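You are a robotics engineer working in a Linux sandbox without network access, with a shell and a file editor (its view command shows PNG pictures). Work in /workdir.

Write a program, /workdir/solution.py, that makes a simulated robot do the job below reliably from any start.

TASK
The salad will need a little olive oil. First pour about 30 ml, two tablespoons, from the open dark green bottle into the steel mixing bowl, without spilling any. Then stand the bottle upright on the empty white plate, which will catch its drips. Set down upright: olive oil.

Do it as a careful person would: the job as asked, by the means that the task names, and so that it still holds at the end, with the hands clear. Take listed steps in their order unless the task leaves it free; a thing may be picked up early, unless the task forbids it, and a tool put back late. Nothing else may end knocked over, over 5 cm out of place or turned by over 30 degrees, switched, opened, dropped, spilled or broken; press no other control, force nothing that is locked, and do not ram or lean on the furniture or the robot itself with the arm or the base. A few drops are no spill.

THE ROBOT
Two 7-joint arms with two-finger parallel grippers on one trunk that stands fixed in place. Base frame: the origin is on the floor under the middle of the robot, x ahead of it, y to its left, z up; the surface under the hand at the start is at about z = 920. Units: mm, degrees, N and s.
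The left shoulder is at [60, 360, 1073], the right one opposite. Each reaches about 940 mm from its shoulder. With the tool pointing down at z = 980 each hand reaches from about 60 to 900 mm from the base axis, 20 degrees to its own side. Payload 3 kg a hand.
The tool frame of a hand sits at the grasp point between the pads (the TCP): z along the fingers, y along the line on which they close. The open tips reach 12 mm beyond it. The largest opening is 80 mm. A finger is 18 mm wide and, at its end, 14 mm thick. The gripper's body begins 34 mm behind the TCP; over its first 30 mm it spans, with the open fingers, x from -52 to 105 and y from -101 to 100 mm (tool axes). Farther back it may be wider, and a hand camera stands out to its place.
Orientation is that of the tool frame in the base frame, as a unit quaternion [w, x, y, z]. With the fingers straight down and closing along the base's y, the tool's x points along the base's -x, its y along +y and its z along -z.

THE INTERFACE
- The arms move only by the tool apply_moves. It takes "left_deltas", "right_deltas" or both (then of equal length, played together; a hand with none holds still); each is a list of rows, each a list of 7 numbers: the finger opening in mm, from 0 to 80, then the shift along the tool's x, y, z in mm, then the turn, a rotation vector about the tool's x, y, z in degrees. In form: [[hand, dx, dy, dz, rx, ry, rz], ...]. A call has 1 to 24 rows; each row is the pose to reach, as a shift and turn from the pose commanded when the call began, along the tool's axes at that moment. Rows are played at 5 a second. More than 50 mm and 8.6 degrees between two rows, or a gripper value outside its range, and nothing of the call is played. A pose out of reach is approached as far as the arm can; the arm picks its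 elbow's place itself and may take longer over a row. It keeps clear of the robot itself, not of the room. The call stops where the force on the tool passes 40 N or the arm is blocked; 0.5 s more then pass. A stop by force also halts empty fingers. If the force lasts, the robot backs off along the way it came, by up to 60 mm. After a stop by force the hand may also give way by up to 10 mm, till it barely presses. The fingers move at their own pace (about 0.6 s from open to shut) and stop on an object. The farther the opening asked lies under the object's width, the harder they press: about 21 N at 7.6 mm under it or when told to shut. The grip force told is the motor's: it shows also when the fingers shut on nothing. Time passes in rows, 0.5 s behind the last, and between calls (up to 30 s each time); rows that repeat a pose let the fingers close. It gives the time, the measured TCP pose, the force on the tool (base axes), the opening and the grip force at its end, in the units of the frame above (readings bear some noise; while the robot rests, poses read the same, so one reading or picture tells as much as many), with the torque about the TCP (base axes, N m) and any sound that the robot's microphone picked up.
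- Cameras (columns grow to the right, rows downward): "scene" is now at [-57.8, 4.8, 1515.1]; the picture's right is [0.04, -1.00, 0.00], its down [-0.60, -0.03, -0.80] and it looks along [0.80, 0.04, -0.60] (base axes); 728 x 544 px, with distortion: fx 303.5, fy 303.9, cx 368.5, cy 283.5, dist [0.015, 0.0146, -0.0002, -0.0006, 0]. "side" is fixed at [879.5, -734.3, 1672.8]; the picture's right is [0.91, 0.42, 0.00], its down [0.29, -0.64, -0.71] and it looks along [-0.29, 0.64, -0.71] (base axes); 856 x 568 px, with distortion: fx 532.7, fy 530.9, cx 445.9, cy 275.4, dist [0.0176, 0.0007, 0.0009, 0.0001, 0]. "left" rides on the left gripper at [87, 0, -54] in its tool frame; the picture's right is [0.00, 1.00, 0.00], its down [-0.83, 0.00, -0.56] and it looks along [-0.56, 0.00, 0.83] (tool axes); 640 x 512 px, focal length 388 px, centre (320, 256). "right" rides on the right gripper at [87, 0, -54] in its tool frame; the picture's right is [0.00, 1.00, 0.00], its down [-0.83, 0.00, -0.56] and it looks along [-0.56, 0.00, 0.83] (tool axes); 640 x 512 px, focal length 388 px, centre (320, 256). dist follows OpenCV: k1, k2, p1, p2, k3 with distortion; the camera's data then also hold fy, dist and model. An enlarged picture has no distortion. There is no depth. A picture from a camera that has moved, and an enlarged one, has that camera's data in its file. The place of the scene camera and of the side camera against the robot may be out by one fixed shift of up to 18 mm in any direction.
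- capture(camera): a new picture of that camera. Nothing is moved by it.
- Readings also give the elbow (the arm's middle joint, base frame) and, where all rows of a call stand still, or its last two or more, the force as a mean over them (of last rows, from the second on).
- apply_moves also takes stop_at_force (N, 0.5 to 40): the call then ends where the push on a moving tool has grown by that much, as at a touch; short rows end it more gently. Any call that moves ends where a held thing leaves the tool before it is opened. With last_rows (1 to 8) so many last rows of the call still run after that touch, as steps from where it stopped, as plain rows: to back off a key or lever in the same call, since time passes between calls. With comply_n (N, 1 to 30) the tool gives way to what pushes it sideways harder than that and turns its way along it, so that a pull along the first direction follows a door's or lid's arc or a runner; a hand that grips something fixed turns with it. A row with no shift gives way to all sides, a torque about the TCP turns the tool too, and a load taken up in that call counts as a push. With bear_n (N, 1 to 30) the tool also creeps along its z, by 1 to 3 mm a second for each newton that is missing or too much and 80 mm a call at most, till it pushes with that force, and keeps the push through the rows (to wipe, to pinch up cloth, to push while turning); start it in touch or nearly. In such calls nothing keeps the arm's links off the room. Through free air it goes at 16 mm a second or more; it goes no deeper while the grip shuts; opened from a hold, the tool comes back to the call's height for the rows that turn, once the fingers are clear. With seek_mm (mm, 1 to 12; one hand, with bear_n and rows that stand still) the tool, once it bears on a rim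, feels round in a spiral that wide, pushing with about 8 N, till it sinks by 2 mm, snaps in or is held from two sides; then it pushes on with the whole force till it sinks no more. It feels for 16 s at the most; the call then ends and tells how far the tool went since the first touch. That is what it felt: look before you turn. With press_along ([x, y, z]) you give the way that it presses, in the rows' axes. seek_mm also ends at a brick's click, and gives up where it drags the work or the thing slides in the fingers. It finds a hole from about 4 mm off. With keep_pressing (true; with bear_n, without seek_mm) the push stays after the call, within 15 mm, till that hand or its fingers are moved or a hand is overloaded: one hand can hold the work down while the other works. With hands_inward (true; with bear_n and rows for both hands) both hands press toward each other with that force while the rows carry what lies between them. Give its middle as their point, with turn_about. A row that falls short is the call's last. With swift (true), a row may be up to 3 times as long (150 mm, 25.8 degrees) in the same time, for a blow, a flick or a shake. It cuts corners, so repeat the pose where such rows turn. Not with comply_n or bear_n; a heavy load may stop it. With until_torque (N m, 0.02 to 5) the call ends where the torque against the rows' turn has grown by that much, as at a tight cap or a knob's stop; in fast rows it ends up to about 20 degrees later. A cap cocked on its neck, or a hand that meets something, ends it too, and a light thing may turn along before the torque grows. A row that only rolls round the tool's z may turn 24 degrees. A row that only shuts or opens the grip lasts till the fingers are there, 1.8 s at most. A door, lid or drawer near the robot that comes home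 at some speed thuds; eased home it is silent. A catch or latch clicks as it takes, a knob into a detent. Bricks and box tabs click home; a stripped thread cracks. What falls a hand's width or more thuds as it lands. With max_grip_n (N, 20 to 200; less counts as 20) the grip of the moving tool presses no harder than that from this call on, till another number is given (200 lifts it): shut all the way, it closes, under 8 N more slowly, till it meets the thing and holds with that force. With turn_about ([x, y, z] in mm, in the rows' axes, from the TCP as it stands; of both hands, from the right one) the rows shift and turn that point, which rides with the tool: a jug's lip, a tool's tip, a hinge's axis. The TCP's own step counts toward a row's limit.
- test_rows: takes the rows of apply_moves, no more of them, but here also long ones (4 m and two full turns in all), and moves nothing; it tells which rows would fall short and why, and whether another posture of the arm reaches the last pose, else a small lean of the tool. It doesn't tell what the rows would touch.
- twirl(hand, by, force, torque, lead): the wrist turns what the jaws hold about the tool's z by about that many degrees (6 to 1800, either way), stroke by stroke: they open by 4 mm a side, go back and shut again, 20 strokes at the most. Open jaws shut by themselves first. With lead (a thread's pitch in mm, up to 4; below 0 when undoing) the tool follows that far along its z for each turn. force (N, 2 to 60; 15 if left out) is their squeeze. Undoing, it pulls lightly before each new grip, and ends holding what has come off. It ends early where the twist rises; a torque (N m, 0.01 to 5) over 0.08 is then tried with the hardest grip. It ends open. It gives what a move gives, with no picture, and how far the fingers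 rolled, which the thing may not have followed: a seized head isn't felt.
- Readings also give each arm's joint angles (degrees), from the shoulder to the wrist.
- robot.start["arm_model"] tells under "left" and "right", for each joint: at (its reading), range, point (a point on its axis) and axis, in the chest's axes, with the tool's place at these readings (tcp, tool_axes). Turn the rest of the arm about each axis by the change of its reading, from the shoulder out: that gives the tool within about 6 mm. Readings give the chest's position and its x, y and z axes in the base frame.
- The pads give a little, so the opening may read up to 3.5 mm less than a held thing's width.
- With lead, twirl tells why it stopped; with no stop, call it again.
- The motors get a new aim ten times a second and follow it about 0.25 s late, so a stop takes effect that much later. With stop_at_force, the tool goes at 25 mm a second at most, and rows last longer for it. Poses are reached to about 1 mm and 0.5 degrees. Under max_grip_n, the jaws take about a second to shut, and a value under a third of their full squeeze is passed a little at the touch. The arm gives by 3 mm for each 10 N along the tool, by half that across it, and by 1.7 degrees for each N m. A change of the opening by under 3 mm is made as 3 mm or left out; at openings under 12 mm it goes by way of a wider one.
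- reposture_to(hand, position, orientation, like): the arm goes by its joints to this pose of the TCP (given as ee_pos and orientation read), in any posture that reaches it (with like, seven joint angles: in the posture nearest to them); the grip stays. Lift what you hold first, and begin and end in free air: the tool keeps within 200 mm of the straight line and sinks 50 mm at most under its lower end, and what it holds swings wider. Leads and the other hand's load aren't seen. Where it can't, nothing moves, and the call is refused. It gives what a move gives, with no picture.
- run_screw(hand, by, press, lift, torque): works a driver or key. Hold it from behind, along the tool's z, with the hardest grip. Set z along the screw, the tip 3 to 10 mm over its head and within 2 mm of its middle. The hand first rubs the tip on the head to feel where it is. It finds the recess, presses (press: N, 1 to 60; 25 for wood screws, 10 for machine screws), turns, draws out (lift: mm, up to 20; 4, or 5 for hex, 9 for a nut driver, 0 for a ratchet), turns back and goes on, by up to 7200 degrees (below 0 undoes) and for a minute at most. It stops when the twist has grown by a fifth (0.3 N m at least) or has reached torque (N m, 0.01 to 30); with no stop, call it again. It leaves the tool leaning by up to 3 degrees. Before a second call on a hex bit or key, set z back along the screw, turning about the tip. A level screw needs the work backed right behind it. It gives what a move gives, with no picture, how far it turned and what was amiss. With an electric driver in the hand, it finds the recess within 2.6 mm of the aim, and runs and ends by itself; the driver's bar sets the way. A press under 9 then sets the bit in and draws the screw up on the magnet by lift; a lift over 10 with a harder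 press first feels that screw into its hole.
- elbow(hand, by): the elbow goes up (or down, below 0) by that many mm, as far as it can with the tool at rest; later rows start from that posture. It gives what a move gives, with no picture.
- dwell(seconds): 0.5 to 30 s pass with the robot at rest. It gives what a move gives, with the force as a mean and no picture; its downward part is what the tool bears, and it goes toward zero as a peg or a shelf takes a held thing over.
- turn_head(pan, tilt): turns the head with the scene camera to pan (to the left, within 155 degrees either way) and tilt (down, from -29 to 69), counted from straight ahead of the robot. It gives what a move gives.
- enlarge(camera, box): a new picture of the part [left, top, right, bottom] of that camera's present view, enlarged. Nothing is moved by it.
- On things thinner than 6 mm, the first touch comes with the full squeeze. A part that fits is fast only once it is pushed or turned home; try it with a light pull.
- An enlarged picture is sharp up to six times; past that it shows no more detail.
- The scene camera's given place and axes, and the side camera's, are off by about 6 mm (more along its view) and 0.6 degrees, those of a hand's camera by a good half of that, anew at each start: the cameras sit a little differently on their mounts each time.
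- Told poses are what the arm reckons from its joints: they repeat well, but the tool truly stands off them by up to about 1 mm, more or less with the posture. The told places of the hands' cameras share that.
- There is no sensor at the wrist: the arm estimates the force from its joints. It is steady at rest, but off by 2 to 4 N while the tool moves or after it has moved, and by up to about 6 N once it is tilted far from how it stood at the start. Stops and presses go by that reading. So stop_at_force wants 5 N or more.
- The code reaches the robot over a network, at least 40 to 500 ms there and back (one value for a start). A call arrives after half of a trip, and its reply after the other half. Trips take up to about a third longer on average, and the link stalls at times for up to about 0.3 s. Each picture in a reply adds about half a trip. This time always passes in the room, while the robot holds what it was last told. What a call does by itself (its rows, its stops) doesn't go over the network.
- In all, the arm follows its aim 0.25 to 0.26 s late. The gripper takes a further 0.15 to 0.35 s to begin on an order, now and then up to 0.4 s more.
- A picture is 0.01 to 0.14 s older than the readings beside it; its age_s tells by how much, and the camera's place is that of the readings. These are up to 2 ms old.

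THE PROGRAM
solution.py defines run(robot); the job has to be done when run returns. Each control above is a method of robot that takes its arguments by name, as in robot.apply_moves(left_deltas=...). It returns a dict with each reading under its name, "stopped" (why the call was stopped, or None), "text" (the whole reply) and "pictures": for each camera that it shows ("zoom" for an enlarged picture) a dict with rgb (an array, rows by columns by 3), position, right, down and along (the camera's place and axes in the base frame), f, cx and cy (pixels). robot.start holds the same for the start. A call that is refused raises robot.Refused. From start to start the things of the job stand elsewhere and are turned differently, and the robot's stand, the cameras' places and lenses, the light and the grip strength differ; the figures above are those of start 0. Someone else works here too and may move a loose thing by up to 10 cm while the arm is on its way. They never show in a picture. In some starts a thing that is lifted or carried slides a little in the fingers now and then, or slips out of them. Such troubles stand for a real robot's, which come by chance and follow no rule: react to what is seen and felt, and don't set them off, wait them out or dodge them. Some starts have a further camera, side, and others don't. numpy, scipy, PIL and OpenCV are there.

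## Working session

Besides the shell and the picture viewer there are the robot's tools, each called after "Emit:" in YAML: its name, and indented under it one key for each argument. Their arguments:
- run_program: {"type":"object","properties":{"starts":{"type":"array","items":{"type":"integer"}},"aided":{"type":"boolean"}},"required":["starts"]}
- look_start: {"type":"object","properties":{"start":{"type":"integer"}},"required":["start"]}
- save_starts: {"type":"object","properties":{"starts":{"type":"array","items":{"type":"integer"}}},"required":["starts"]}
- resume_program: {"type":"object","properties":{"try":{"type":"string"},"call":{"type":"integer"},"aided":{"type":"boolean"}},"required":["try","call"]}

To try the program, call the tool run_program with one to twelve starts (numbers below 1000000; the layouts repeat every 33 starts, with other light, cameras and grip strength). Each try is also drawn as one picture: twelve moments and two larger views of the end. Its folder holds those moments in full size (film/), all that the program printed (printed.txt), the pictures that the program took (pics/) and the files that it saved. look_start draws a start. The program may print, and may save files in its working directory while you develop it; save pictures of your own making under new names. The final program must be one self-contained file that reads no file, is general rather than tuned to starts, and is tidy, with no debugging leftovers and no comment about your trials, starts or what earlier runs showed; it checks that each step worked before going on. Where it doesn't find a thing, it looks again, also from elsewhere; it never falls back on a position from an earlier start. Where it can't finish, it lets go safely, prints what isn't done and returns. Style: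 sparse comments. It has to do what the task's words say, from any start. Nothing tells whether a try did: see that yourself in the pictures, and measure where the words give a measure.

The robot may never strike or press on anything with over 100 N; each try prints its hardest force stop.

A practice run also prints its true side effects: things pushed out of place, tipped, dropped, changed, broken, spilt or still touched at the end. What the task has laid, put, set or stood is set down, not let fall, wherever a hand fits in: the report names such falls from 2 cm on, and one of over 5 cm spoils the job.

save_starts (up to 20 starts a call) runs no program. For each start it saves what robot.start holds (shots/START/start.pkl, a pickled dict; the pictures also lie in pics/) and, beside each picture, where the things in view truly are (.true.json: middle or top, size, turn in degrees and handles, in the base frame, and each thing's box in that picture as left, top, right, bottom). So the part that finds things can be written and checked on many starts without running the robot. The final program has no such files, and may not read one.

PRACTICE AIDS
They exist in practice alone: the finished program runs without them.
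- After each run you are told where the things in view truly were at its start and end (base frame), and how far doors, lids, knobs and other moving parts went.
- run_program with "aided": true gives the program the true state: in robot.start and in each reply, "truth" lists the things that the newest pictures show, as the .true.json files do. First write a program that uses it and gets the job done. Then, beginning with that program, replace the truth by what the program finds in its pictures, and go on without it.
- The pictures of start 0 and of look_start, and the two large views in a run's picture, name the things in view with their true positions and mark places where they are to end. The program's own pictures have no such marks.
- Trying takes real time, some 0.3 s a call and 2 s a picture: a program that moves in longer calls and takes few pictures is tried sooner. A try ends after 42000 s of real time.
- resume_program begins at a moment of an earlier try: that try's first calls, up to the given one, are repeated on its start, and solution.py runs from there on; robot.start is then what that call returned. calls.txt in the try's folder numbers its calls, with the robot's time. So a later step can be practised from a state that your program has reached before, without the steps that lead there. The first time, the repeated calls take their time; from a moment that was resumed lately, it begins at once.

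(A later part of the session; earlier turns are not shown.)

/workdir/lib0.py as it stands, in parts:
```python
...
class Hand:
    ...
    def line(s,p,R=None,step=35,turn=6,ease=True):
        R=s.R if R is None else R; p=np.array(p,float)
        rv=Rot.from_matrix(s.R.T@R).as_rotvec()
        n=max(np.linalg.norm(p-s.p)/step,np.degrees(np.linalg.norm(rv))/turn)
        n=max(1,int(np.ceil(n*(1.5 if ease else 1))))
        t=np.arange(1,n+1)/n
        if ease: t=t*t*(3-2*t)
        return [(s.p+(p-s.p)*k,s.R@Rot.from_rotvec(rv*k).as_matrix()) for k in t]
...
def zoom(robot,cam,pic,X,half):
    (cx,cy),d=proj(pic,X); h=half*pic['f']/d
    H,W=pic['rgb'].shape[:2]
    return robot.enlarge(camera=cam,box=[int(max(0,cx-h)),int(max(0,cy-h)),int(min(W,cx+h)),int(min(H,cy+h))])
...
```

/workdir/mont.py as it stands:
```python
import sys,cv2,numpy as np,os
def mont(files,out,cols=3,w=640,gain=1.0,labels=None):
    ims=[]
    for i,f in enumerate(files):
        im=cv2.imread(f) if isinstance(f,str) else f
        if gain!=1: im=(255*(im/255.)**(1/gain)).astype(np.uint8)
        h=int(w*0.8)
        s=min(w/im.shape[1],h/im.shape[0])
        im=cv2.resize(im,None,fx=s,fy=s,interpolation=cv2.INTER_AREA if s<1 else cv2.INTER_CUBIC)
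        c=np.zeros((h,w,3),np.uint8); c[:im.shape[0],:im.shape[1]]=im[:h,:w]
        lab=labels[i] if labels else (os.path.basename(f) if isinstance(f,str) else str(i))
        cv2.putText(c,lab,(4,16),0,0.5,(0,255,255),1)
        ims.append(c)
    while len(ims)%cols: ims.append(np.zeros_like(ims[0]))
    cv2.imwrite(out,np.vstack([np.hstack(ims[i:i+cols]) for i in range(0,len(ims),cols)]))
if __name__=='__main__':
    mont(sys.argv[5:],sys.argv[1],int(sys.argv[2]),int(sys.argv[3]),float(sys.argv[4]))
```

Emit:
run_program:
  starts: [1,2,3,4,5,6,7,8,9,10,11,12]
  aided: true

```text
start 1: the program ran to its end; ended at 19 s after 13 calls; force stops 0; side effects: oil bottle is still touched; picture: runs/006_start1/film.png
truly, at the start (base frame, mm): olive oil bottle middle [698.0, 102.0, 1034.0], turned -101.0 degrees; steel mixing bowl middle [884.0, -183.0, 955.0], turned -145.0 degrees; salad plate middle [449.0, 255.0, 932.0], turned 179.0 degrees; top end island unit drawer middle [607.0, -110.0, 788.0], slid to 0.0 (shut 0.0, open 475.0)
truly, at the end (base frame, mm): olive oil bottle middle [706.0, 99.0, 1063.0], turned -112.0 degrees; steel mixing bowl middle [884.0, -183.0, 955.0], turned -145.0 degrees; salad plate middle [449.0, 255.0, 932.0], turned 179.0 degrees; oil bottle cap middle [950.0, 50.0, 929.0], turned -90.0 degrees; top end island unit drawer middle [607.0, -110.0, 788.0], slid to 0.0 (shut 0.0, open 475.0); tall glass middle [680.0, 585.0, 995.0], turned -90.0 degrees; lemon middle [750.0, 520.0, 948.0], turned -50.0 degrees
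truly, parts that move: top end island unit drawer slides from 0 (shut) to 475 (open) mm: 0 at the start, 0 to 0 on the way, 0 at the end; second end island unit drawer slides from 0 (shut) to 475 (open) mm: 0 at the start, 0 to 0 on the way, 0 at the end
{'name': 'olive oil bottle', 'centre': [698.0, 102.0, 1034.0], 'size': [78.0, 78.0, 228.0], 'yaw': -101.0, 'tilt': 0, 'foot_top_z': [920.0, 1148.0]}
{'name': 'olive oil bottle', 'centre': [698.0, 102.0, 1034.0], 'size': [78.0, 78.0, 228.0], 'yaw': -101.0, 'tilt': 0, 'foot_top_z': [920.0, 1148.0]}
off 3.5 t 12.2 p [667.4, 95.4, 1029.7] dp [-0.13  0.07 -0.3 ] dR [0.17 0.   0.08] F [2.3, 1.0, 1.1] M [-0.33, -0.38, 0.34] w 80.1 0.0 q [74.4, 35.1, -36.6, 102.3, -123.4, 42.9, -23.2]
at t 15.4 p [692.1, 97.8, 1030.5] dp [-0.29 -0.1   0.5 ] dR [0.09 0.01 0.16] F [1.2, 3.9, 1.7] M [-0.32, -0.27, 0.32] w 80.1 0.1 q [72.3, 38.7, -37.3, 97.0, -122.9, 39.8, -23.0]
{'name': 'olive oil bottle', 'centre': [706.0, 101.0, 1034.0], 'size': [78.0, 78.0, 228.0], 'yaw': -113.0, 'tilt': 0, 'foot_top_z': [920.0, 1149.0]} moved [0.   1.82 7.85]
grip t 17.8 p [691.9, 98.1, 1030.8] dp [-0.49  0.2   0.8 ] dR [ 0.09 -0.   -0.  ] F [1.17, 2.96, 3.04] M [-0.38, -0.26, 0.31] w 77.0 28.5 q [72.3, 38.7, -37.3, 97.0, -122.8, 39.8, -23.4]
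lift t 19.1 p [692.6, 97.5, 1059.6] dp [ 0.21 -0.4  -0.4 ] dR [ 0.09 -0.   -0.  ] F [2.8, 0.5, -4.7] M [-0.25, -0.29, 0.26] w 77.0 28.3 q [72.4, 35.8, -37.8, 97.0, -122.2, 38.3, -26.2]
{'name': 'olive oil bottle', 'centre': [706.0, 99.0, 1063.0], 'size': [78.0, 78.0, 228.0], 'yaw': -112.0, 'tilt': 1, 'foot_top_z': [948.0, 1178.0]} in hand [ 3.    0.31 13.65]

start 2: the program ran to its end; ended at 19 s after 13 calls; force stops 0; side effects: oil bottle is still touched; picture: runs/006_start2/film.png
truly, at the start (base frame, mm): olive oil bottle middle [692.0, -5.0, 1034.0], turned 97.0 degrees; steel mixing bowl middle [773.0, -260.0, 955.0], turned -130.0 degrees; salad plate middle [517.0, 245.0, 932.0], turned -82.0 degrees; tall glass middle [730.0, 485.0, 995.0], turned -90.0 degrees; lemon middle [800.0, 420.0, 948.0], turned -50.0 degrees
truly, at the end (base frame, mm): olive oil bottle middle [699.0, -8.0, 1064.0], turned 86.0 degrees; steel mixing bowl middle [773.0, -260.0, 955.0], turned -130.0 degrees; salad plate middle [517.0, 245.0, 932.0], turned -82.0 degrees; top end island unit drawer middle [657.0, -210.0, 788.0], slid to 0.0 (shut 0.0, open 475.0); oil bottle cap middle [1000.0, -50.0, 929.0], turned -90.0 degrees
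truly, parts that move: top end island unit drawer slides from 0 (shut) to 475 (open) mm: 0 at the start, 0 to 0 on the way, 0 at the end; second end island unit drawer slides from 0 (shut) to 475 (open) mm: 0 at the start, 0 to 0 on the way, 0 at the end
{'name': 'olive oil bottle', 'centre': [692.0, -5.0, 1034.0], 'size': [78.0, 78.0, 228.0], 'yaw': 97.0, 'tilt': 0, 'foot_top_z': [920.0, 1148.0]}
{'name': 'olive oil bottle', 'centre': [692.0, -5.0, 1034.0], 'size': [78.0, 78.0, 228.0], 'yaw': 97.0, 'tilt': 0, 'foot_top_z': [920.0, 1148.0]}
off 3.5 t 13.0 p [661.0, -7.4, 1029.6] dp [ 0.04  0.73 -0.4 ] dR [-0.05  0.16  0.08] F [-1.0, 1.7, -0.2] M [-0.28, 0.15, -0.18] w 80.2 0.1 q [-95.4, -31.1, 129.0, 115.8, -124.6, 44.3, -16.7]
at t 16.2 p [685.4, -8.3, 1030.1] dp [-0.56  0.13  0.1 ] dR [-0.05  0.16  0.08] F [1.1, 3.0, 1.3] M [-0.25, 0.38, 0.06] w 80.2 0.0 q [-98.5, -34.5, 129.1, 111.3, -125.0, 41.3, -15.6]
{'name': 'olive oil bottle', 'centre': [698.0, -7.0, 1034.0], 'size': [78.0, 78.0, 228.0], 'yaw': 86.0, 'tilt': 0, 'foot_top_z': [920.0, 1148.0]} moved [0.   1.93 6.02]
grip t 17.9 p [685.7, -8.3, 1030.2] dp [-0.26  0.13  0.2 ] dR [-0.05 -0.08 -0.08] F [0.48, 2.88, 2.24] M [-0.32, 0.51, -0.31] w 77.1 32.9 q [-98.4, -34.5, 129.0, 111.1, -124.6, 40.8, -16.2]
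lift t 19.1 p [685.6, -8.8, 1060.1] dp [-0.36 -0.37  0.1 ] dR [-0.13 -0.16 -0.  ] F [2.4, 1.0, -4.5] M [-0.24, 0.47, -0.12] w 77.1 32.5 q [-97.5, -30.8, 127.6, 111.3, -124.5, 39.6, -19.7]
{'name': 'olive oil bottle', 'centre': [699.0, -8.0, 1064.0], 'size': [78.0, 78.0, 228.0], 'yaw': 86.0, 'tilt': 0, 'foot_top_z': [950.0, 1178.0]} in hand [ 4.   -0.58 13.03]

start 3: the program ran to its end; ended at 23 s after 13 calls; force stops 0; side effects: oil bottle is still touched; picture: runs/006_start3/film.png
truly, at the start (base frame, mm): olive oil bottle middle [872.0, 10.0, 1034.0], turned 108.0 degrees; steel mixing bowl middle [753.0, -356.0, 955.0], turned -80.0 degrees; salad plate middle [617.0, 74.0, 932.0], turned 69.0 degrees; lemon middle [800.0, 420.0, 948.0], turned -50.0 degrees; tall glass middle [730.0, 485.0, 995.0], turned -90.0 degrees
truly, at the end (base frame, mm): olive oil bottle middle [876.0, 7.0, 1034.0], turned 100.0 degrees; steel mixing bowl middle [753.0, -356.0, 955.0], turned -80.0 degrees; salad plate middle [617.0, 74.0, 932.0], turned 69.0 degrees; oil bottle cap middle [1000.0, -50.0, 929.0], turned -90.0 degrees; top end island unit drawer middle [657.0, -210.0, 788.0], slid to 0.0 (shut 0.0, open 475.0); lemon middle [800.0, 420.0, 948.0], turned -50.0 degrees
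truly, parts that move: top end island unit drawer slides from 0 (shut) to 475 (open) mm: 0 at the start, 0 to 0 on the way, 0 at the end
{'name': 'olive oil bottle', 'centre': [872.0, 10.0, 1034.0], 'size': [78.0, 78.0, 228.0], 'yaw': 108.0, 'tilt': 0, 'foot_top_z': [920.0, 1148.0]}
{'name': 'olive oil bottle', 'centre': [872.0, 10.0, 1034.0], 'size': [78.0, 78.0, 228.0], 'yaw': 108.0, 'tilt': 0, 'foot_top_z': [920.0, 1148.0]}
off 2.5 t 14.4 p [840.3, 10.4, 1030.3] dp [-0.6  -0.08  0.3 ] dR [-0.01  0.07  0.17] F [2.1, -2.2, -4.7] M [-0.02, -0.48, 0.36] w 80.0 0.0 q [35.6, 47.7, -8.0, 74.1, -122.8, 43.7, -40.9]
at t 17.9 p [865.6, 8.7, 1029.8] dp [-0.19  0.61 -0.2 ] dR [0.07 0.23 0.25] F [0.1, 0.0, -1.7] M [0.16, -0.43, 0.31] w 80.0 0.0 q [33.4, 52.5, -7.6, 65.8, -121.3, 40.9, -43.8]
{'name': 'olive oil bottle', 'centre': [876.0, 9.0, 1034.0], 'size': [78.0, 78.0, 228.0], 'yaw': 101.0, 'tilt': 0, 'foot_top_z': [920.0, 1148.0]} moved [0.   0.61 4.08]
grip t 20.1 p [865.4, 8.3, 1029.9] dp [-0.39  0.21 -0.1 ] dR [ 0.15  0.17 -0.15] F [0.8, 0.62, -2.07] M [-0.04, -0.43, 0.14] w 76.5 24.6 q [33.4, 52.4, -7.7, 66.0, -121.5, 40.8, -43.9]
lift t 22.4 p [866.0, 7.8, 1060.2] dp [ 0.21 -0.29  0.2 ] dR [-0.01  0.   -0.  ] F [1.6, -3.9, -6.8] M [0.03, -0.74, 0.13] w 76.5 25.1 q [33.1, 50.1, -7.6, 66.1, -119.6, 39.5, -46.7]
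{'name': 'olive oil bottle', 'centre': [876.0, 7.0, 1034.0], 'size': [78.0, 78.0, 228.0], 'yaw': 100.0, 'tilt': 0, 'foot_top_z': [920.0, 1148.0]} in hand [-26.     0.1   10.27]

start 4: the program ran to its end; ended at 24 s after 13 calls; force stops 0; side effects: oil bottle is still touched; picture: runs/006_start4/film.png
truly, at the start (base frame, mm): olive oil bottle middle [710.0, -47.0, 1034.0], turned -97.0 degrees; steel mixing bowl middle [702.0, -360.0, 955.0], turned 79.0 degrees; salad plate middle [559.0, 169.0, 932.0], turned -112.0 degrees
truly, at the end (base frame, mm): olive oil bottle middle [721.0, -53.0, 1064.0], turned -112.0 degrees; steel mixing bowl middle [702.0, -360.0, 955.0], turned 79.0 degrees; salad plate middle [559.0, 169.0, 932.0], turned -112.0 degrees; top end island unit drawer middle [657.0, -210.0, 788.0], slid to 0.0 (shut 0.0, open 475.0); oil bottle cap middle [1000.0, -50.0, 929.0], turned -90.0 degrees; second end island unit drawer middle [657.0, -210.0, 642.0], slid to 0.0 (shut 0.0, open 475.0)
truly, parts that move: top end island unit drawer slides from 0 (shut) to 475 (open) mm: 0 at the start, 0 to 0 on the way, 0 at the end; second end island unit drawer slides from 0 (shut) to 475 (open) mm: 0 at the start, 0 to 0 on the way, 0 at the end
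{'name': 'olive oil bottle', 'centre': [710.0, -47.0, 1034.0], 'size': [78.0, 78.0, 228.0], 'yaw': -97.0, 'tilt': 0, 'foot_top_z': [920.0, 1148.0]}
{'name': 'olive oil bottle', 'centre': [710.0, -47.0, 1034.0], 'size': [78.0, 78.0, 228.0], 'yaw': -97.0, 'tilt': 0, 'foot_top_z': [920.0, 1148.0]}
off 5 t 15.8 p [678.8, -49.3, 1029.8] dp [ 0.09  0.37 -0.2 ] dR [-0.09 -0.09  0.16] F [1.8, 2.1, -2.2] M [-0.2, -0.2, -0.05] w 80.0 0.1 q [-98.5, -30.3, 128.6, 116.7, -124.9, 44.3, -16.7]
at t 19.2 p [703.5, -51.1, 1030.4] dp [-0.14  0.44  0.4 ] dR [-0.01 -0.09  0.24] F [2.6, 3.9, 0.0] M [-0.09, -0.24, 0.22] w 80.0 0.0 q [-102.6, -33.2, 130.0, 112.2, -125.6, 41.9, -15.9]
{'name': 'olive oil bottle', 'centre': [721.0, -50.0, 1034.0], 'size': [78.0, 78.0, 228.0], 'yaw': -113.0, 'tilt': 0, 'foot_top_z': [920.0, 1148.0]} moved [ 0.    2.17 11.19]
grip t 21.7 p [703.1, -51.5, 1030.5] dp [-0.54  0.04  0.5 ] dR [ 0.08  0.   -0.  ] F [2.67, 3.12, -1.04] M [-0.22, -0.32, 0.22] w 75.7 33.0 q [-102.4, -33.2, 129.8, 112.3, -125.7, 41.8, -16.1]
lift t 23.2 p [703.7, -52.4, 1060.0] dp [ 0.06 -0.86  0.  ] dR [ 0.08  0.   -0.  ] F [2.3, 1.4, -7.5] M [-0.14, -0.16, -0.15] w 75.7 32.9 q [-101.6, -29.5, 128.4, 112.4, -125.7, 40.6, -19.6]
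{'name': 'olive oil bottle', 'centre': [721.0, -53.0, 1064.0], 'size': [78.0, 78.0, 228.0], 'yaw': -112.0, 'tilt': 0, 'foot_top_z': [949.0, 1178.0]} in hand [ 4.    0.16 17.42]

start 5: the program ran to its end; ended at 20 s after 13 calls; force stops 0; side effects: oil bottle is still touched; picture: runs/006_start5/film.png
truly, at the start (base frame, mm): olive oil bottle middle [838.0, 41.0, 1034.0], turned -87.0 degrees; steel mixing bowl middle [685.0, -214.0, 955.0], turned -106.0 degrees; salad plate middle [520.0, 182.0, 932.0], turned 104.0 degrees; tall glass middle [730.0, 535.0, 995.0], turned -90.0 degrees; lemon middle [800.0, 470.0, 948.0], turned -50.0 degrees
truly, at the end (base frame, mm): olive oil bottle middle [847.0, 36.0, 1064.0], turned -100.0 degrees; steel mixing bowl middle [685.0, -214.0, 955.0], turned -106.0 degrees; salad plate middle [520.0, 182.0, 932.0], turned 104.0 degrees; oil bottle cap middle [1000.0, 0.0, 929.0], turned -90.0 degrees; top end island unit drawer middle [657.0, -160.0, 788.0], slid to 0.0 (shut 0.0, open 475.0); lemon middle [800.0, 470.0, 948.0], turned -50.0 degrees
truly, parts that move: top end island unit drawer slides from 0 (shut) to 475 (open) mm: 0 at the start, 0 to 0 on the way, 0 at the end; second end island unit drawer slides from 0 (shut) to 475 (open) mm: 0 at the start, 0 to 0 on the way, 0 at the end
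{'name': 'olive oil bottle', 'centre': [838.0, 41.0, 1034.0], 'size': [78.0, 78.0, 228.0], 'yaw': -87.0, 'tilt': 0, 'foot_top_z': [920.0, 1148.0]}
{'name': 'olive oil bottle', 'centre': [838.0, 41.0, 1034.0], 'size': [78.0, 78.0, 228.0], 'yaw': -87.0, 'tilt': 0, 'foot_top_z': [920.0, 1148.0]}
off 5 t 13.2 p [806.6, 37.5, 1029.6] dp [-0.2   0.02 -0.4 ] dR [ 0.14 -0.   -0.  ] F [-2.1, 0.5, 3.2] M [-0.31, 0.21, 0.23] w 80.1 0.1 q [32.2, 43.5, 1.2, 80.9, -128.5, 48.2, -40.8]
at t 16.4 p [831.6, 36.3, 1030.6] dp [-0.17  0.01  0.6 ] dR [ 0.22 -0.    0.08] F [-0.2, 2.6, 4.7] M [-0.35, 0.47, 0.17] w 80.1 0.0 q [30.8, 47.6, 1.2, 73.8, -127.9, 45.4, -42.9]
{'name': 'olive oil bottle', 'centre': [846.0, 38.0, 1034.0], 'size': [78.0, 78.0, 228.0], 'yaw': -100.0, 'tilt': 0, 'foot_top_z': [920.0, 1148.0]} moved [0.   2.62 8.13]
grip t 18.4 p [831.3, 36.1, 1030.0] dp [-0.47 -0.19  0.  ] dR [-0.02  0.08 -0.16] F [-0.65, 1.68, 3.69] M [-0.34, 0.06, 0.08] w 76.3 24.5 q [31.0, 47.7, 1.0, 73.8, -127.9, 45.7, -43.1]
lift t 19.7 p [832.0, 36.1, 1059.8] dp [ 0.23 -0.19 -0.2 ] dR [ 0.06 -0.08 -0.08] F [-2.3, -0.4, -2.8] M [-0.35, 0.21, 0.11] w 76.3 23.8 q [30.6, 45.4, 1.2, 73.7, -125.9, 43.9, -45.8]
{'name': 'olive oil bottle', 'centre': [847.0, 36.0, 1064.0], 'size': [78.0, 78.0, 228.0], 'yaw': -100.0, 'tilt': 0, 'foot_top_z': [950.0, 1178.0]} in hand [ 4.   -0.43 15.23]

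start 6: the program ran to its end; ended at 21 s after 13 calls; force stops 0; side effects: oil bottle is still touched; picture: runs/006_start6/film.png
truly, at the start (base frame, mm): olive oil bottle middle [860.0, 39.0, 1034.0], turned 177.0 degrees; steel mixing bowl middle [847.0, -283.0, 955.0], turned 175.0 degrees; salad plate middle [624.0, 270.0, 932.0], turned -87.0 degrees; tall glass middle [730.0, 535.0, 995.0], turned -90.0 degrees
truly, at the end (base frame, mm): olive oil bottle middle [863.0, 36.0, 1064.0], turned 172.0 degrees; steel mixing bowl middle [847.0, -283.0, 955.0], turned 175.0 degrees; salad plate middle [624.0, 270.0, 932.0], turned -87.0 degrees; oil bottle cap middle [1000.0, 0.0, 929.0], turned -90.0 degrees; top end island unit drawer middle [657.0, -160.0, 788.0], slid to 0.0 (shut 0.0, open 475.0); lemon middle [800.0, 470.0, 948.0], turned -50.0 degrees
truly, parts that move: top end island unit drawer slides from 0 (shut) to 475 (open) mm: 0 at the start, 0 to 0 on the way, 0 at the end; second end island unit drawer slides from 0 (shut) to 475 (open) mm: 0 at the start, 0 to 0 on the way, 0 at the end
{'name': 'olive oil bottle', 'centre': [860.0, 39.0, 1034.0], 'size': [78.0, 78.0, 228.0], 'yaw': 177.0, 'tilt': 0, 'foot_top_z': [920.0, 1148.0]}
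{'name': 'olive oil bottle', 'centre': [860.0, 39.0, 1034.0], 'size': [78.0, 78.0, 228.0], 'yaw': 177.0, 'tilt': 0, 'foot_top_z': [920.0, 1148.0]}
off 2.5 t 13.4 p [829.3, 37.8, 1029.5] dp [ 0.39 -0.59 -0.5 ] dR [ 0.01 -0.08 -0.08] F [0.7, 1.2, -2.4] M [-0.17, -0.63, -0.08] w 79.9 0.0 q [26.8, 47.9, 7.7, 74.4, -129.6, 48.6, -45.7]
at t 16.7 p [853.7, 37.1, 1029.6] dp [-0.16  0.23 -0.4 ] dR [ 0.01 -0.08 -0.08] F [-0.5, 0.0, -3.5] M [-0.16, -0.64, 0.09] w 79.9 0.1 q [26.0, 52.7, 7.7, 66.2, -128.7, 45.7, -48.5]
{'name': 'olive oil bottle', 'centre': [863.0, 38.0, 1034.0], 'size': [78.0, 78.0, 228.0], 'yaw': 172.0, 'tilt': 0, 'foot_top_z': [920.0, 1148.0]} moved [0.   0.82 3.06]
grip t 18.9 p [853.4, 37.0, 1030.0] dp [-0.46  0.13  0.  ] dR [ 0.09 -0.08 -0.  ] F [-0.51, 0.39, -3.04] M [-0.03, -0.61, 0.12] w 76.4 36.8 q [26.0, 52.6, 7.7, 66.4, -128.8, 45.6, -48.4]
lift t 20.2 p [853.8, 36.4, 1060.1] dp [-0.06 -0.47  0.1 ] dR [-0.07 -0.24 -0.17] F [1.6, -0.7, -7.3] M [-0.07, -0.55, -0.02] w 76.4 36.9 q [25.7, 50.1, 7.8, 66.6, -126.7, 44.2, -51.1]
{'name': 'olive oil bottle', 'centre': [863.0, 36.0, 1064.0], 'size': [78.0, 78.0, 228.0], 'yaw': 172.0, 'tilt': 0, 'foot_top_z': [950.0, 1179.0]} in hand [4.   0.31 9.18]

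start 7: the program ran to its end; ended at 20 s after 13 calls; force stops 0; side effects: oil bottle is still touched; picture: runs/006_start7/film.png
truly, at the start (base frame, mm): olive oil bottle middle [856.0, 2.0, 1034.0], turned 172.0 degrees; steel mixing bowl middle [835.0, -341.0, 955.0], turned 52.0 degrees; salad plate middle [570.0, 71.0, 932.0], turned 24.0 degrees; tall glass middle [780.0, 485.0, 995.0], turned -90.0 degrees; lemon middle [850.0, 420.0, 948.0], turned -50.0 degrees
truly, at the end (base frame, mm): olive oil bottle middle [865.0, -4.0, 1063.0], turned 159.0 degrees; steel mixing bowl middle [835.0, -341.0, 955.0], turned 52.0 degrees; salad plate middle [570.0, 71.0, 932.0], turned 24.0 degrees; oil bottle cap middle [1050.0, -50.0, 929.0], turned -90.0 degrees; top end island unit drawer middle [707.0, -210.0, 788.0], slid to 0.0 (shut 0.0, open 475.0); lemon middle [850.0, 420.0, 948.0], turned -50.0 degrees
truly, parts that move: top end island unit drawer slides from 0 (shut) to 475 (open) mm: 0 at the start, 0 to 0 on the way, 0 at the end; second end island unit drawer slides from 0 (shut) to 475 (open) mm: 0 at the start, 0 to 0 on the way, 0 at the end
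{'name': 'olive oil bottle', 'centre': [856.0, 2.0, 1034.0], 'size': [78.0, 78.0, 228.0], 'yaw': 172.0, 'tilt': 0, 'foot_top_z': [920.0, 1148.0]}
{'name': 'olive oil bottle', 'centre': [856.0, 2.0, 1034.0], 'size': [78.0, 78.0, 228.0], 'yaw': 172.0, 'tilt': 0, 'foot_top_z': [920.0, 1148.0]}
off 5 t 12.9 p [824.4, 0.3, 1029.6] dp [-0.26  0.28 -0.4 ] dR [-0.29 -0.    0.  ] F [0.6, 3.1, -0.5] M [0.28, -0.27, 0.04] w 80.0 0.1 q [28.0, 43.5, 3.3, 81.1, -129.0, 49.3, -41.7]
at t 16.2 p [849.8, -2.1, 1030.2] dp [0.26 0.3  0.2 ] dR [ 0.03  0.   -0.  ] F [-1.1, 3.8, 0.6] M [0.23, -0.25, 0.25] w 80.0 0.1 q [26.7, 47.6, 3.2, 74.0, -128.6, 46.2, -43.7]
{'name': 'olive oil bottle', 'centre': [865.0, -2.0, 1034.0], 'size': [78.0, 78.0, 228.0], 'yaw': 159.0, 'tilt': 0, 'foot_top_z': [920.0, 1148.0]} moved [0.   3.11 9.34]
grip t 18.2 p [849.8, -2.4, 1030.5] dp [ 0.26 -0.    0.5 ] dR [ 0.19 -0.    0.  ] F [-0.81, 3.6, 0.72] M [0.29, -0.27, 0.34] w 76.5 24.4 q [26.7, 47.5, 3.2, 74.1, -128.8, 46.1, -43.5]
lift t 19.6 p [849.7, -2.9, 1059.4] dp [ 0.16 -0.5  -0.6 ] dR [ 0.03  0.   -0.  ] F [1.5, 1.4, -7.3] M [0.31, -0.34, 0.21] w 76.5 24.0 q [26.5, 45.3, 3.2, 74.1, -127.0, 44.7, -46.1]
{'name': 'olive oil bottle', 'centre': [865.0, -4.0, 1063.0], 'size': [78.0, 78.0, 228.0], 'yaw': 159.0, 'tilt': 0, 'foot_top_z': [949.0, 1177.0]} in hand [ 3.    0.1  15.54]

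start 8: the program ran to its end; ended at 18 s after 13 calls; force stops 0; side effects: oil bottle is still touched; picture: runs/006_start8/film.png
truly, at the start (base frame, mm): olive oil bottle middle [692.0, 144.0, 1034.0], turned -68.0 degrees; steel mixing bowl middle [836.0, -146.0, 955.0], turned -81.0 degrees; salad plate middle [507.0, 293.0, 932.0], turned -97.0 degrees; tall glass middle [730.0, 585.0, 995.0], turned -90.0 degrees; lemon middle [800.0, 520.0, 948.0], turned -50.0 degrees
truly, at the end (base frame, mm): olive oil bottle middle [693.0, 142.0, 1063.0], turned -69.0 degrees; steel mixing bowl middle [836.0, -146.0, 955.0], turned -81.0 degrees; salad plate middle [507.0, 293.0, 932.0], turned -97.0 degrees; oil bottle cap middle [1000.0, 50.0, 929.0], turned -90.0 degrees; top end island unit drawer middle [657.0, -110.0, 788.0], slid to 0.0 (shut 0.0, open 475.0); lemon middle [800.0, 520.0, 948.0], turned -50.0 degrees
truly, parts that move: top end island unit drawer slides from 0 (shut) to 475 (open) mm: 0 at the start, 0 to 0 on the way, 0 at the end
{'name': 'olive oil bottle', 'centre': [692.0, 144.0, 1034.0], 'size': [78.0, 78.0, 228.0], 'yaw': -68.0, 'tilt': 0, 'foot_top_z': [920.0, 1148.0]}
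{'name': 'olive oil bottle', 'centre': [692.0, 144.0, 1034.0], 'size': [78.0, 78.0, 228.0], 'yaw': -68.0, 'tilt': 0, 'foot_top_z': [920.0, 1148.0]}
off 2.5 t 11.7 p [661.5, 137.3, 1029.9] dp [-0.22  0.39 -0.1 ] dR [-0.13 -0.   -0.  ] F [1.5, 0.3, -3.0] M [0.24, -0.04, 0.37] w 80.1 0.1 q [21.7, 35.6, 28.9, 100.8, -138.8, 62.3, -42.5]
at t 14.9 p [686.2, 141.0, 1030.3] dp [-0.24  0.37  0.3 ] dR [-0.3  0.   0. ] F [0.1, 1.2, -3.1] M [0.27, -0.01, 0.16] w 80.1 0.2 q [21.8, 38.8, 28.0, 95.4, -139.7, 59.9, -43.9]
{'name': 'olive oil bottle', 'centre': [693.0, 144.0, 1034.0], 'size': [78.0, 78.0, 228.0], 'yaw': -69.0, 'tilt': 0, 'foot_top_z': [920.0, 1148.0]} moved [0.   0.15 0.99]
grip t 16.7 p [685.9, 141.2, 1030.5] dp [-0.54  0.57  0.5 ] dR [-0.13 -0.   -0.  ] F [0.37, 2.44, -1.88] M [0.26, -0.09, 0.18] w 75.9 41.4 q [21.8, 38.7, 28.0, 95.5, -139.7, 59.9, -43.8]
lift t 17.9 p [686.0, 140.5, 1059.6] dp [-0.44 -0.13 -0.4 ] dR [-0.14 -0.08  0.01] F [1.2, 0.9, -9.1] M [0.39, 0.18, 0.09] w 75.9 42.0 q [21.3, 35.9, 28.3, 95.5, -137.5, 57.7, -45.8]
{'name': 'olive oil bottle', 'centre': [693.0, 142.0, 1063.0], 'size': [78.0, 78.0, 228.0], 'yaw': -69.0, 'tilt': 0, 'foot_top_z': [949.0, 1177.0]} in hand [ 3.   -0.37  6.69]

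start 9: the program ran to its end; ended at 19 s after 13 calls; force stops 0; side effects: oil bottle is still touched; picture: runs/006_start9/film.png
truly, at the start (base frame, mm): olive oil bottle middle [865.0, -2.0, 1034.0], turned -8.0 degrees; steel mixing bowl middle [791.0, -195.0, 955.0], turned -81.0 degrees; salad plate middle [481.0, 73.0, 932.0], turned -107.0 degrees
truly, at the end (base frame, mm): olive oil bottle middle [871.0, -5.0, 1063.0], turned -19.0 degrees; steel mixing bowl middle [791.0, -195.0, 955.0], turned -81.0 degrees; salad plate middle [481.0, 73.0, 932.0], turned -107.0 degrees; oil bottle cap middle [950.0, 0.0, 929.0], turned -90.0 degrees; top end island unit drawer middle [607.0, -160.0, 788.0], slid to 0.0 (shut 0.0, open 475.0); tall glass middle [680.0, 535.0, 995.0], turned -90.0 degrees
truly, parts that move: top end island unit drawer slides from 0 (shut) to 475 (open) mm: 0 at the start, 0 to 0 on the way, 0 at the end; second end island unit drawer slides from 0 (shut) to 475 (open) mm: 0 at the start, 0 to 0 on the way, 0 at the end
{'name': 'olive oil bottle', 'centre': [865.0, -2.0, 1034.0], 'size': [78.0, 78.0, 228.0], 'yaw': -8.0, 'tilt': 0, 'foot_top_z': [920.0, 1148.0]}
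{'name': 'olive oil bottle', 'centre': [865.0, -2.0, 1034.0], 'size': [78.0, 78.0, 228.0], 'yaw': -8.0, 'tilt': 0, 'foot_top_z': [920.0, 1148.0]}
off 2.5 t 12.1 p [833.6, -1.6, 1029.8] dp [-0.31 -0.37 -0.2 ] dR [-0.05  0.08  0.09] F [2.9, 0.6, 1.6] M [0.21, 0.67, -0.23] w 80.0 0.1 q [31.1, 45.0, -1.7, 78.4, -126.7, 47.0, -40.9]
at t 15.3 p [858.5, -3.4, 1030.3] dp [-0.27  0.46  0.3 ] dR [0.02 0.15 0.17] F [1.1, 2.6, 1.6] M [0.26, 0.54, -0.11] w 80.0 0.0 q [29.5, 49.4, -1.6, 70.8, -125.8, 44.2, -43.2]
{'name': 'olive oil bottle', 'centre': [871.0, -3.0, 1034.0], 'size': [78.0, 78.0, 228.0], 'yaw': -19.0, 'tilt': 0, 'foot_top_z': [920.0, 1148.0]} moved [0.   0.36 6.07]
grip t 17.2 p [858.2, -3.7, 1030.2] dp [-0.57  0.16  0.2 ] dR [0.19 0.23 0.34] F [2.3, 2.66, 1.39] M [0.29, 0.51, -0.13] w 77.3 27.9 q [29.5, 49.3, -1.7, 71.0, -126.0, 44.2, -42.9]
lift t 18.5 p [858.6, -4.3, 1059.3] dp [-0.17 -0.44 -0.7 ] dR [-0.05 -0.08 -0.09] F [1.7, -0.6, -5.6] M [0.46, 0.33, -0.36] w 77.3 28.1 q [29.2, 47.0, -1.6, 71.0, -123.8, 42.6, -46.3]
{'name': 'olive oil bottle', 'centre': [871.0, -5.0, 1063.0], 'size': [78.0, 78.0, 228.0], 'yaw': -19.0, 'tilt': 0, 'foot_top_z': [949.0, 1178.0]} in hand [ 3.   -0.15 12.28]

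start 10: the program ran to its end; ended at 25 s after 13 calls; force stops 0; side effects: oil bottle is still touched; picture: runs/006_start10/film.png
truly, at the start (base frame, mm): olive oil bottle middle [789.0, -10.0, 1034.0], turned -86.0 degrees; steel mixing bowl middle [889.0, -221.0, 955.0], turned 5.0 degrees; salad plate middle [700.0, 228.0, 932.0], turned -86.0 degrees
truly, at the end (base frame, mm): olive oil bottle middle [793.0, -13.0, 1063.0], turned -93.0 degrees; steel mixing bowl middle [889.0, -221.0, 955.0], turned 5.0 degrees; salad plate middle [700.0, 228.0, 932.0], turned -86.0 degrees; oil bottle cap middle [1050.0, 0.0, 929.0], turned -90.0 degrees; top end island unit drawer middle [707.0, -160.0, 788.0], slid to 0.0 (shut 0.0, open 475.0); second end island unit drawer middle [707.0, -160.0, 642.0], slid to 0.0 (shut 0.0, open 475.0)
truly, parts that move: top end island unit drawer slides from 0 (shut) to 475 (open) mm: 0 at the start, 0 to 0 on the way, 0 at the end; second end island unit drawer slides from 0 (shut) to 475 (open) mm: 0 at the start, 0 to 0 on the way, 0 at the end
{'name': 'olive oil bottle', 'centre': [789.0, -10.0, 1034.0], 'size': [78.0, 78.0, 228.0], 'yaw': -86.0, 'tilt': 0, 'foot_top_z': [920.0, 1148.0]}
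{'name': 'olive oil bottle', 'centre': [789.0, -10.0, 1034.0], 'size': [78.0, 78.0, 228.0], 'yaw': -86.0, 'tilt': 0, 'foot_top_z': [920.0, 1148.0]}
off 2.5 t 15.9 p [758.0, -9.7, 1030.2] dp [0.1  0.44 0.2 ] dR [ 0.14  0.   -0.  ] F [-3.3, 1.5, -1.2] M [-0.3, -0.02, -0.06] w 80.0 0.1 q [9.8, 35.3, 27.6, 100.6, -138.6, 61.4, -42.0]
at t 19.5 p [783.2, -11.6, 1030.0] dp [0.37 0.44 0.  ] dR [0.3 0.  0. ] F [-1.6, 3.7, -1.1] M [-0.15, 0.04, 0.02] w 80.0 0.1 q [9.8, 38.4, 26.6, 95.3, -139.5, 59.0, -43.2]
{'name': 'olive oil bottle', 'centre': [793.0, -11.0, 1034.0], 'size': [78.0, 78.0, 228.0], 'yaw': -93.0, 'tilt': 0, 'foot_top_z': [920.0, 1148.0]} moved [0.   0.69 4.06]
grip t 22.5 p [783.4, -11.8, 1030.0] dp [0.57 0.24 0.  ] dR [-0.19 -0.08 -0.  ] F [-1.51, 2.45, -1.32] M [-0.28, -0.05, 0.03] w 77.7 32.6 q [8.8, 38.9, 28.0, 95.3, -139.6, 59.8, -44.0]
lift t 24.1 p [783.1, -12.4, 1059.3] dp [ 0.27 -0.36 -0.7 ] dR [-0.27 -0.25  0.07] F [-2.2, 3.0, -8.9] M [-0.19, -0.25, -0.16] w 77.7 32.2 q [8.3, 36.1, 28.3, 95.2, -137.4, 57.6, -45.8]
{'name': 'olive oil bottle', 'centre': [793.0, -13.0, 1063.0], 'size': [78.0, 78.0, 228.0], 'yaw': -93.0, 'tilt': 0, 'foot_top_z': [949.0, 1178.0]} in hand [ 3.    0.19 10.22]

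start 11: the program ran to its end; ended at 19 s after 13 calls; force stops 0; side effects: oil bottle is still touched; picture: runs/006_start11/film.png
truly, at the start (base frame, mm): olive oil bottle middle [827.0, -39.0, 1034.0], turned -26.0 degrees; steel mixing bowl middle [691.0, -300.0, 955.0], turned -28.0 degrees; salad plate middle [468.0, 17.0, 932.0], turned -169.0 degrees
truly, at the end (base frame, mm): olive oil bottle middle [827.0, -42.0, 1064.0], turned -27.0 degrees; steel mixing bowl middle [691.0, -300.0, 955.0], turned -28.0 degrees; salad plate middle [468.0, 17.0, 932.0], turned -169.0 degrees; oil bottle cap middle [950.0, -50.0, 929.0], turned -90.0 degrees; top end island unit drawer middle [607.0, -210.0, 788.0], slid to 0.0 (shut 0.0, open 475.0); tall glass middle [680.0, 485.0, 995.0], turned -90.0 degrees
truly, parts that move: top end island unit drawer slides from 0 (shut) to 475 (open) mm: 0 at the start, 0 to 0 on the way, 0 at the end; second end island unit drawer slides from 0 (shut) to 475 (open) mm: 0 at the start, 0 to 0 on the way, 0 at the end
{'name': 'olive oil bottle', 'centre': [827.0, -39.0, 1034.0], 'size': [78.0, 78.0, 228.0], 'yaw': -26.0, 'tilt': 0, 'foot_top_z': [920.0, 1148.0]}
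{'name': 'olive oil bottle', 'centre': [827.0, -39.0, 1034.0], 'size': [78.0, 78.0, 228.0], 'yaw': -26.0, 'tilt': 0, 'foot_top_z': [920.0, 1148.0]}
off 1.5 t 13.0 p [795.8, -36.8, 1029.8] dp [-0.26 -0.25 -0.2 ] dR [0.16 0.   0.  ] F [-1.2, -1.2, -1.0] M [-0.24, -0.3, 0.45] w 80.0 0.2 q [26.4, 36.1, 4.0, 93.3, -131.2, 52.8, -37.5]
at t 16.1 p [820.6, -39.7, 1029.9] dp [-0.26  0.03 -0.1 ] dR [ 0.15 -0.08 -0.01] F [-1.6, 1.0, -1.9] M [-0.13, -0.26, 0.48] w 80.0 0.0 q [25.3, 39.6, 3.6, 87.5, -131.3, 50.2, -38.8]
{'name': 'olive oil bottle', 'centre': [827.0, -40.0, 1034.0], 'size': [78.0, 78.0, 228.0], 'yaw': -27.0, 'tilt': 0, 'foot_top_z': [920.0, 1149.0]} moved [0.   0.99 0.13]
grip t 17.7 p [820.8, -39.6, 1029.9] dp [-0.06  0.13 -0.1 ] dR [ 0.08 -0.16 -0.09] F [-0.83, 0.49, -0.97] M [-0.2, -0.23, 0.48] w 77.2 26.7 q [25.3, 39.6, 3.6, 87.4, -131.3, 50.2, -38.9]
lift t 18.9 p [820.8, -40.3, 1060.0] dp [-0.06 -0.57  0.  ] dR [ 0.08 -0.01  0.08] F [1.1, -1.3, -6.9] M [-0.26, -0.17, 0.29] w 77.2 26.9 q [25.1, 37.0, 3.6, 87.5, -129.8, 48.6, -40.9]
{'name': 'olive oil bottle', 'centre': [827.0, -42.0, 1064.0], 'size': [78.0, 78.0, 228.0], 'yaw': -27.0, 'tilt': 1, 'foot_top_z': [950.0, 1179.0]} in hand [4.   1.48 6.38]

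start 12: the program ran to its end; ended at 22 s after 13 calls; force stops 0; side effects: oil bottle is still touched; picture: runs/006_start12/film.png
truly, at the start (base frame, mm): olive oil bottle middle [673.0, -91.0, 1034.0], turned -44.0 degrees; steel mixing bowl middle [805.0, -322.0, 955.0], turned 31.0 degrees; salad plate middle [650.0, 198.0, 932.0], turned -95.0 degrees
truly, at the end (base frame, mm): olive oil bottle middle [675.0, -94.0, 1034.0], turned -49.0 degrees; steel mixing bowl middle [805.0, -322.0, 955.0], turned 31.0 degrees; salad plate middle [650.0, 198.0, 932.0], turned -95.0 degrees; top end island unit drawer middle [657.0, -210.0, 788.0], slid to 0.0 (shut 0.0, open 475.0); oil bottle cap middle [1000.0, -50.0, 929.0], turned -90.0 degrees; second end island unit drawer middle [657.0, -210.0, 642.0], slid to 0.0 (shut 0.0, open 475.0)
truly, parts that move: top end island unit drawer slides from 0 (shut) to 475 (open) mm: 0 at the start, 0 to 0 on the way, 0 at the end; second end island unit drawer slides from 0 (shut) to 475 (open) mm: 0 at the start, 0 to 0 on the way, 0 at the end
{'name': 'olive oil bottle', 'centre': [673.0, -91.0, 1034.0], 'size': [78.0, 78.0, 228.0], 'yaw': -44.0, 'tilt': 0, 'foot_top_z': [920.0, 1148.0]}
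{'name': 'olive oil bottle', 'centre': [673.0, -91.0, 1034.0], 'size': [78.0, 78.0, 228.0], 'yaw': -44.0, 'tilt': 0, 'foot_top_z': [920.0, 1148.0]}
off 2.5 t 14.5 p [641.9, -90.2, 1029.6] dp [-0.01 -0.12 -0.4 ] dR [-0.02  0.    0.  ] F [2.7, 1.5, -3.1] M [-0.49, -0.04, -0.14] w 80.0 0.1 q [-92.2, -22.8, 123.9, 127.6, -127.0, 49.9, -16.5]
at t 17.8 p [667.1, -92.6, 1030.3] dp [0.34 0.23 0.3 ] dR [-0.02  0.    0.  ] F [1.8, 2.7, -2.9] M [-0.53, -0.07, -0.19] w 80.0 0.1 q [-95.5, -26.8, 124.3, 123.1, -127.7, 46.4, -14.7]
{'name': 'olive oil bottle', 'centre': [676.0, -92.0, 1034.0], 'size': [78.0, 78.0, 228.0], 'yaw': -49.0, 'tilt': 0, 'foot_top_z': [920.0, 1148.0]} moved [0.   0.66 3.09]
grip t 19.8 p [666.8, -92.8, 1030.5] dp [0.04 0.03 0.5 ] dR [-0.02  0.    0.  ] F [2.0, 3.12, -2.98] M [-0.46, -0.1, -0.16] w 77.5 31.2 q [-95.5, -26.7, 124.2, 123.2, -127.7, 46.3, -14.7]
lift t 22.1 p [667.3, -93.5, 1061.5] dp [ 0.54 -0.67  1.5 ] dR [ 0.06 -0.    0.08] F [1.9, -1.7, 0.4] M [-0.31, -0.03, 0.04] w 77.6 30.9 q [-94.0, -22.1, 122.3, 123.3, -127.9, 45.8, -19.1]
{'name': 'olive oil bottle', 'centre': [675.0, -94.0, 1034.0], 'size': [78.0, 78.0, 228.0], 'yaw': -49.0, 'tilt': 1, 'foot_top_z': [920.0, 1149.0]} in hand [-26.     0.26   8.32]
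```

```bash
cd /workdir; python3 -c "
import cv2,glob
from mont import mont
ims=[cv2.imread(sorted(glob.glob(f'runs/006_start{s}/pics/*zoom.png'))[0])[:,170:560] for s in range(1,13)]
import numpy as np
ims=[(255*(cv2.resize(i,(310,432))/255.)**0.75).astype(np.uint8) for i in ims]
cv2.imwrite('view/m.png',np.vstack([np.hstack(ims[:6]),np.hstack(ims[6:])]))
"
```

```text
(no output)
```

View /workdir/view/m.png

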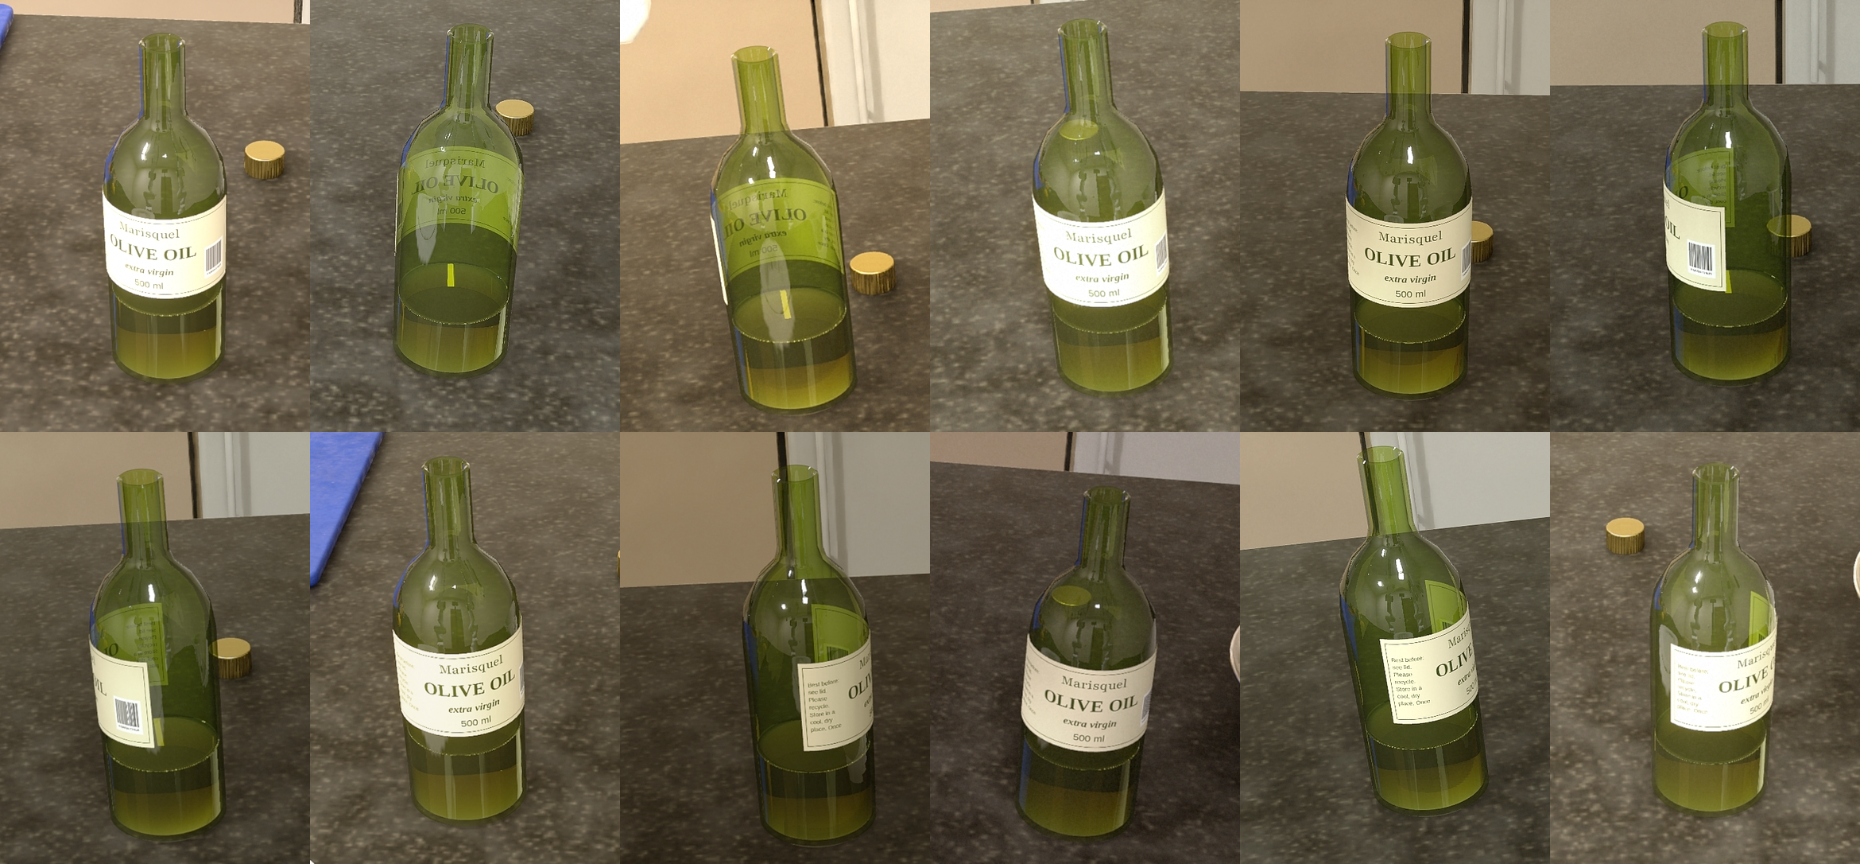

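```bash
cd /workdir; python3 -c "
import cv2,glob,numpy as np
rows=[]
for s in range(1,13):
    f=sorted(glob.glob(f'runs/006_start{s}/pics/*right.png'))[2]
    rows.append(cv2.imread(f))
from mont import mont
mont(rows,'view/m.png',4,480,1.3)
im=cv2.imread(sorted(glob.glob(f'runs/006_start2/pics/*right.png'))[1])[340:,:]
im=(255*(im/255.)**0.6).astype(np.uint8)
im=cv2.resize(im,None,fx=3,fy=3,interpolation=cv2.INTER_CUBIC)
for u in range(0,640,20): cv2.line(im,(u*3+1,0),(u*3+1,8),(0,255,255)); cv2.putText(im,str(u),(u*3-10,22),0,.4,(0,255,255))
for v in range(340,512,20): cv2.line(im,(950,(v-340)*3+1),(960,(v-340)*3+1),(0,255,255)); cv2.putText(im,str(v),(965,(v-340)*3+5),0,.4,(0,255,255))
cv2.imwrite('view/r.png',im)
"
```

```text
(no output)
```

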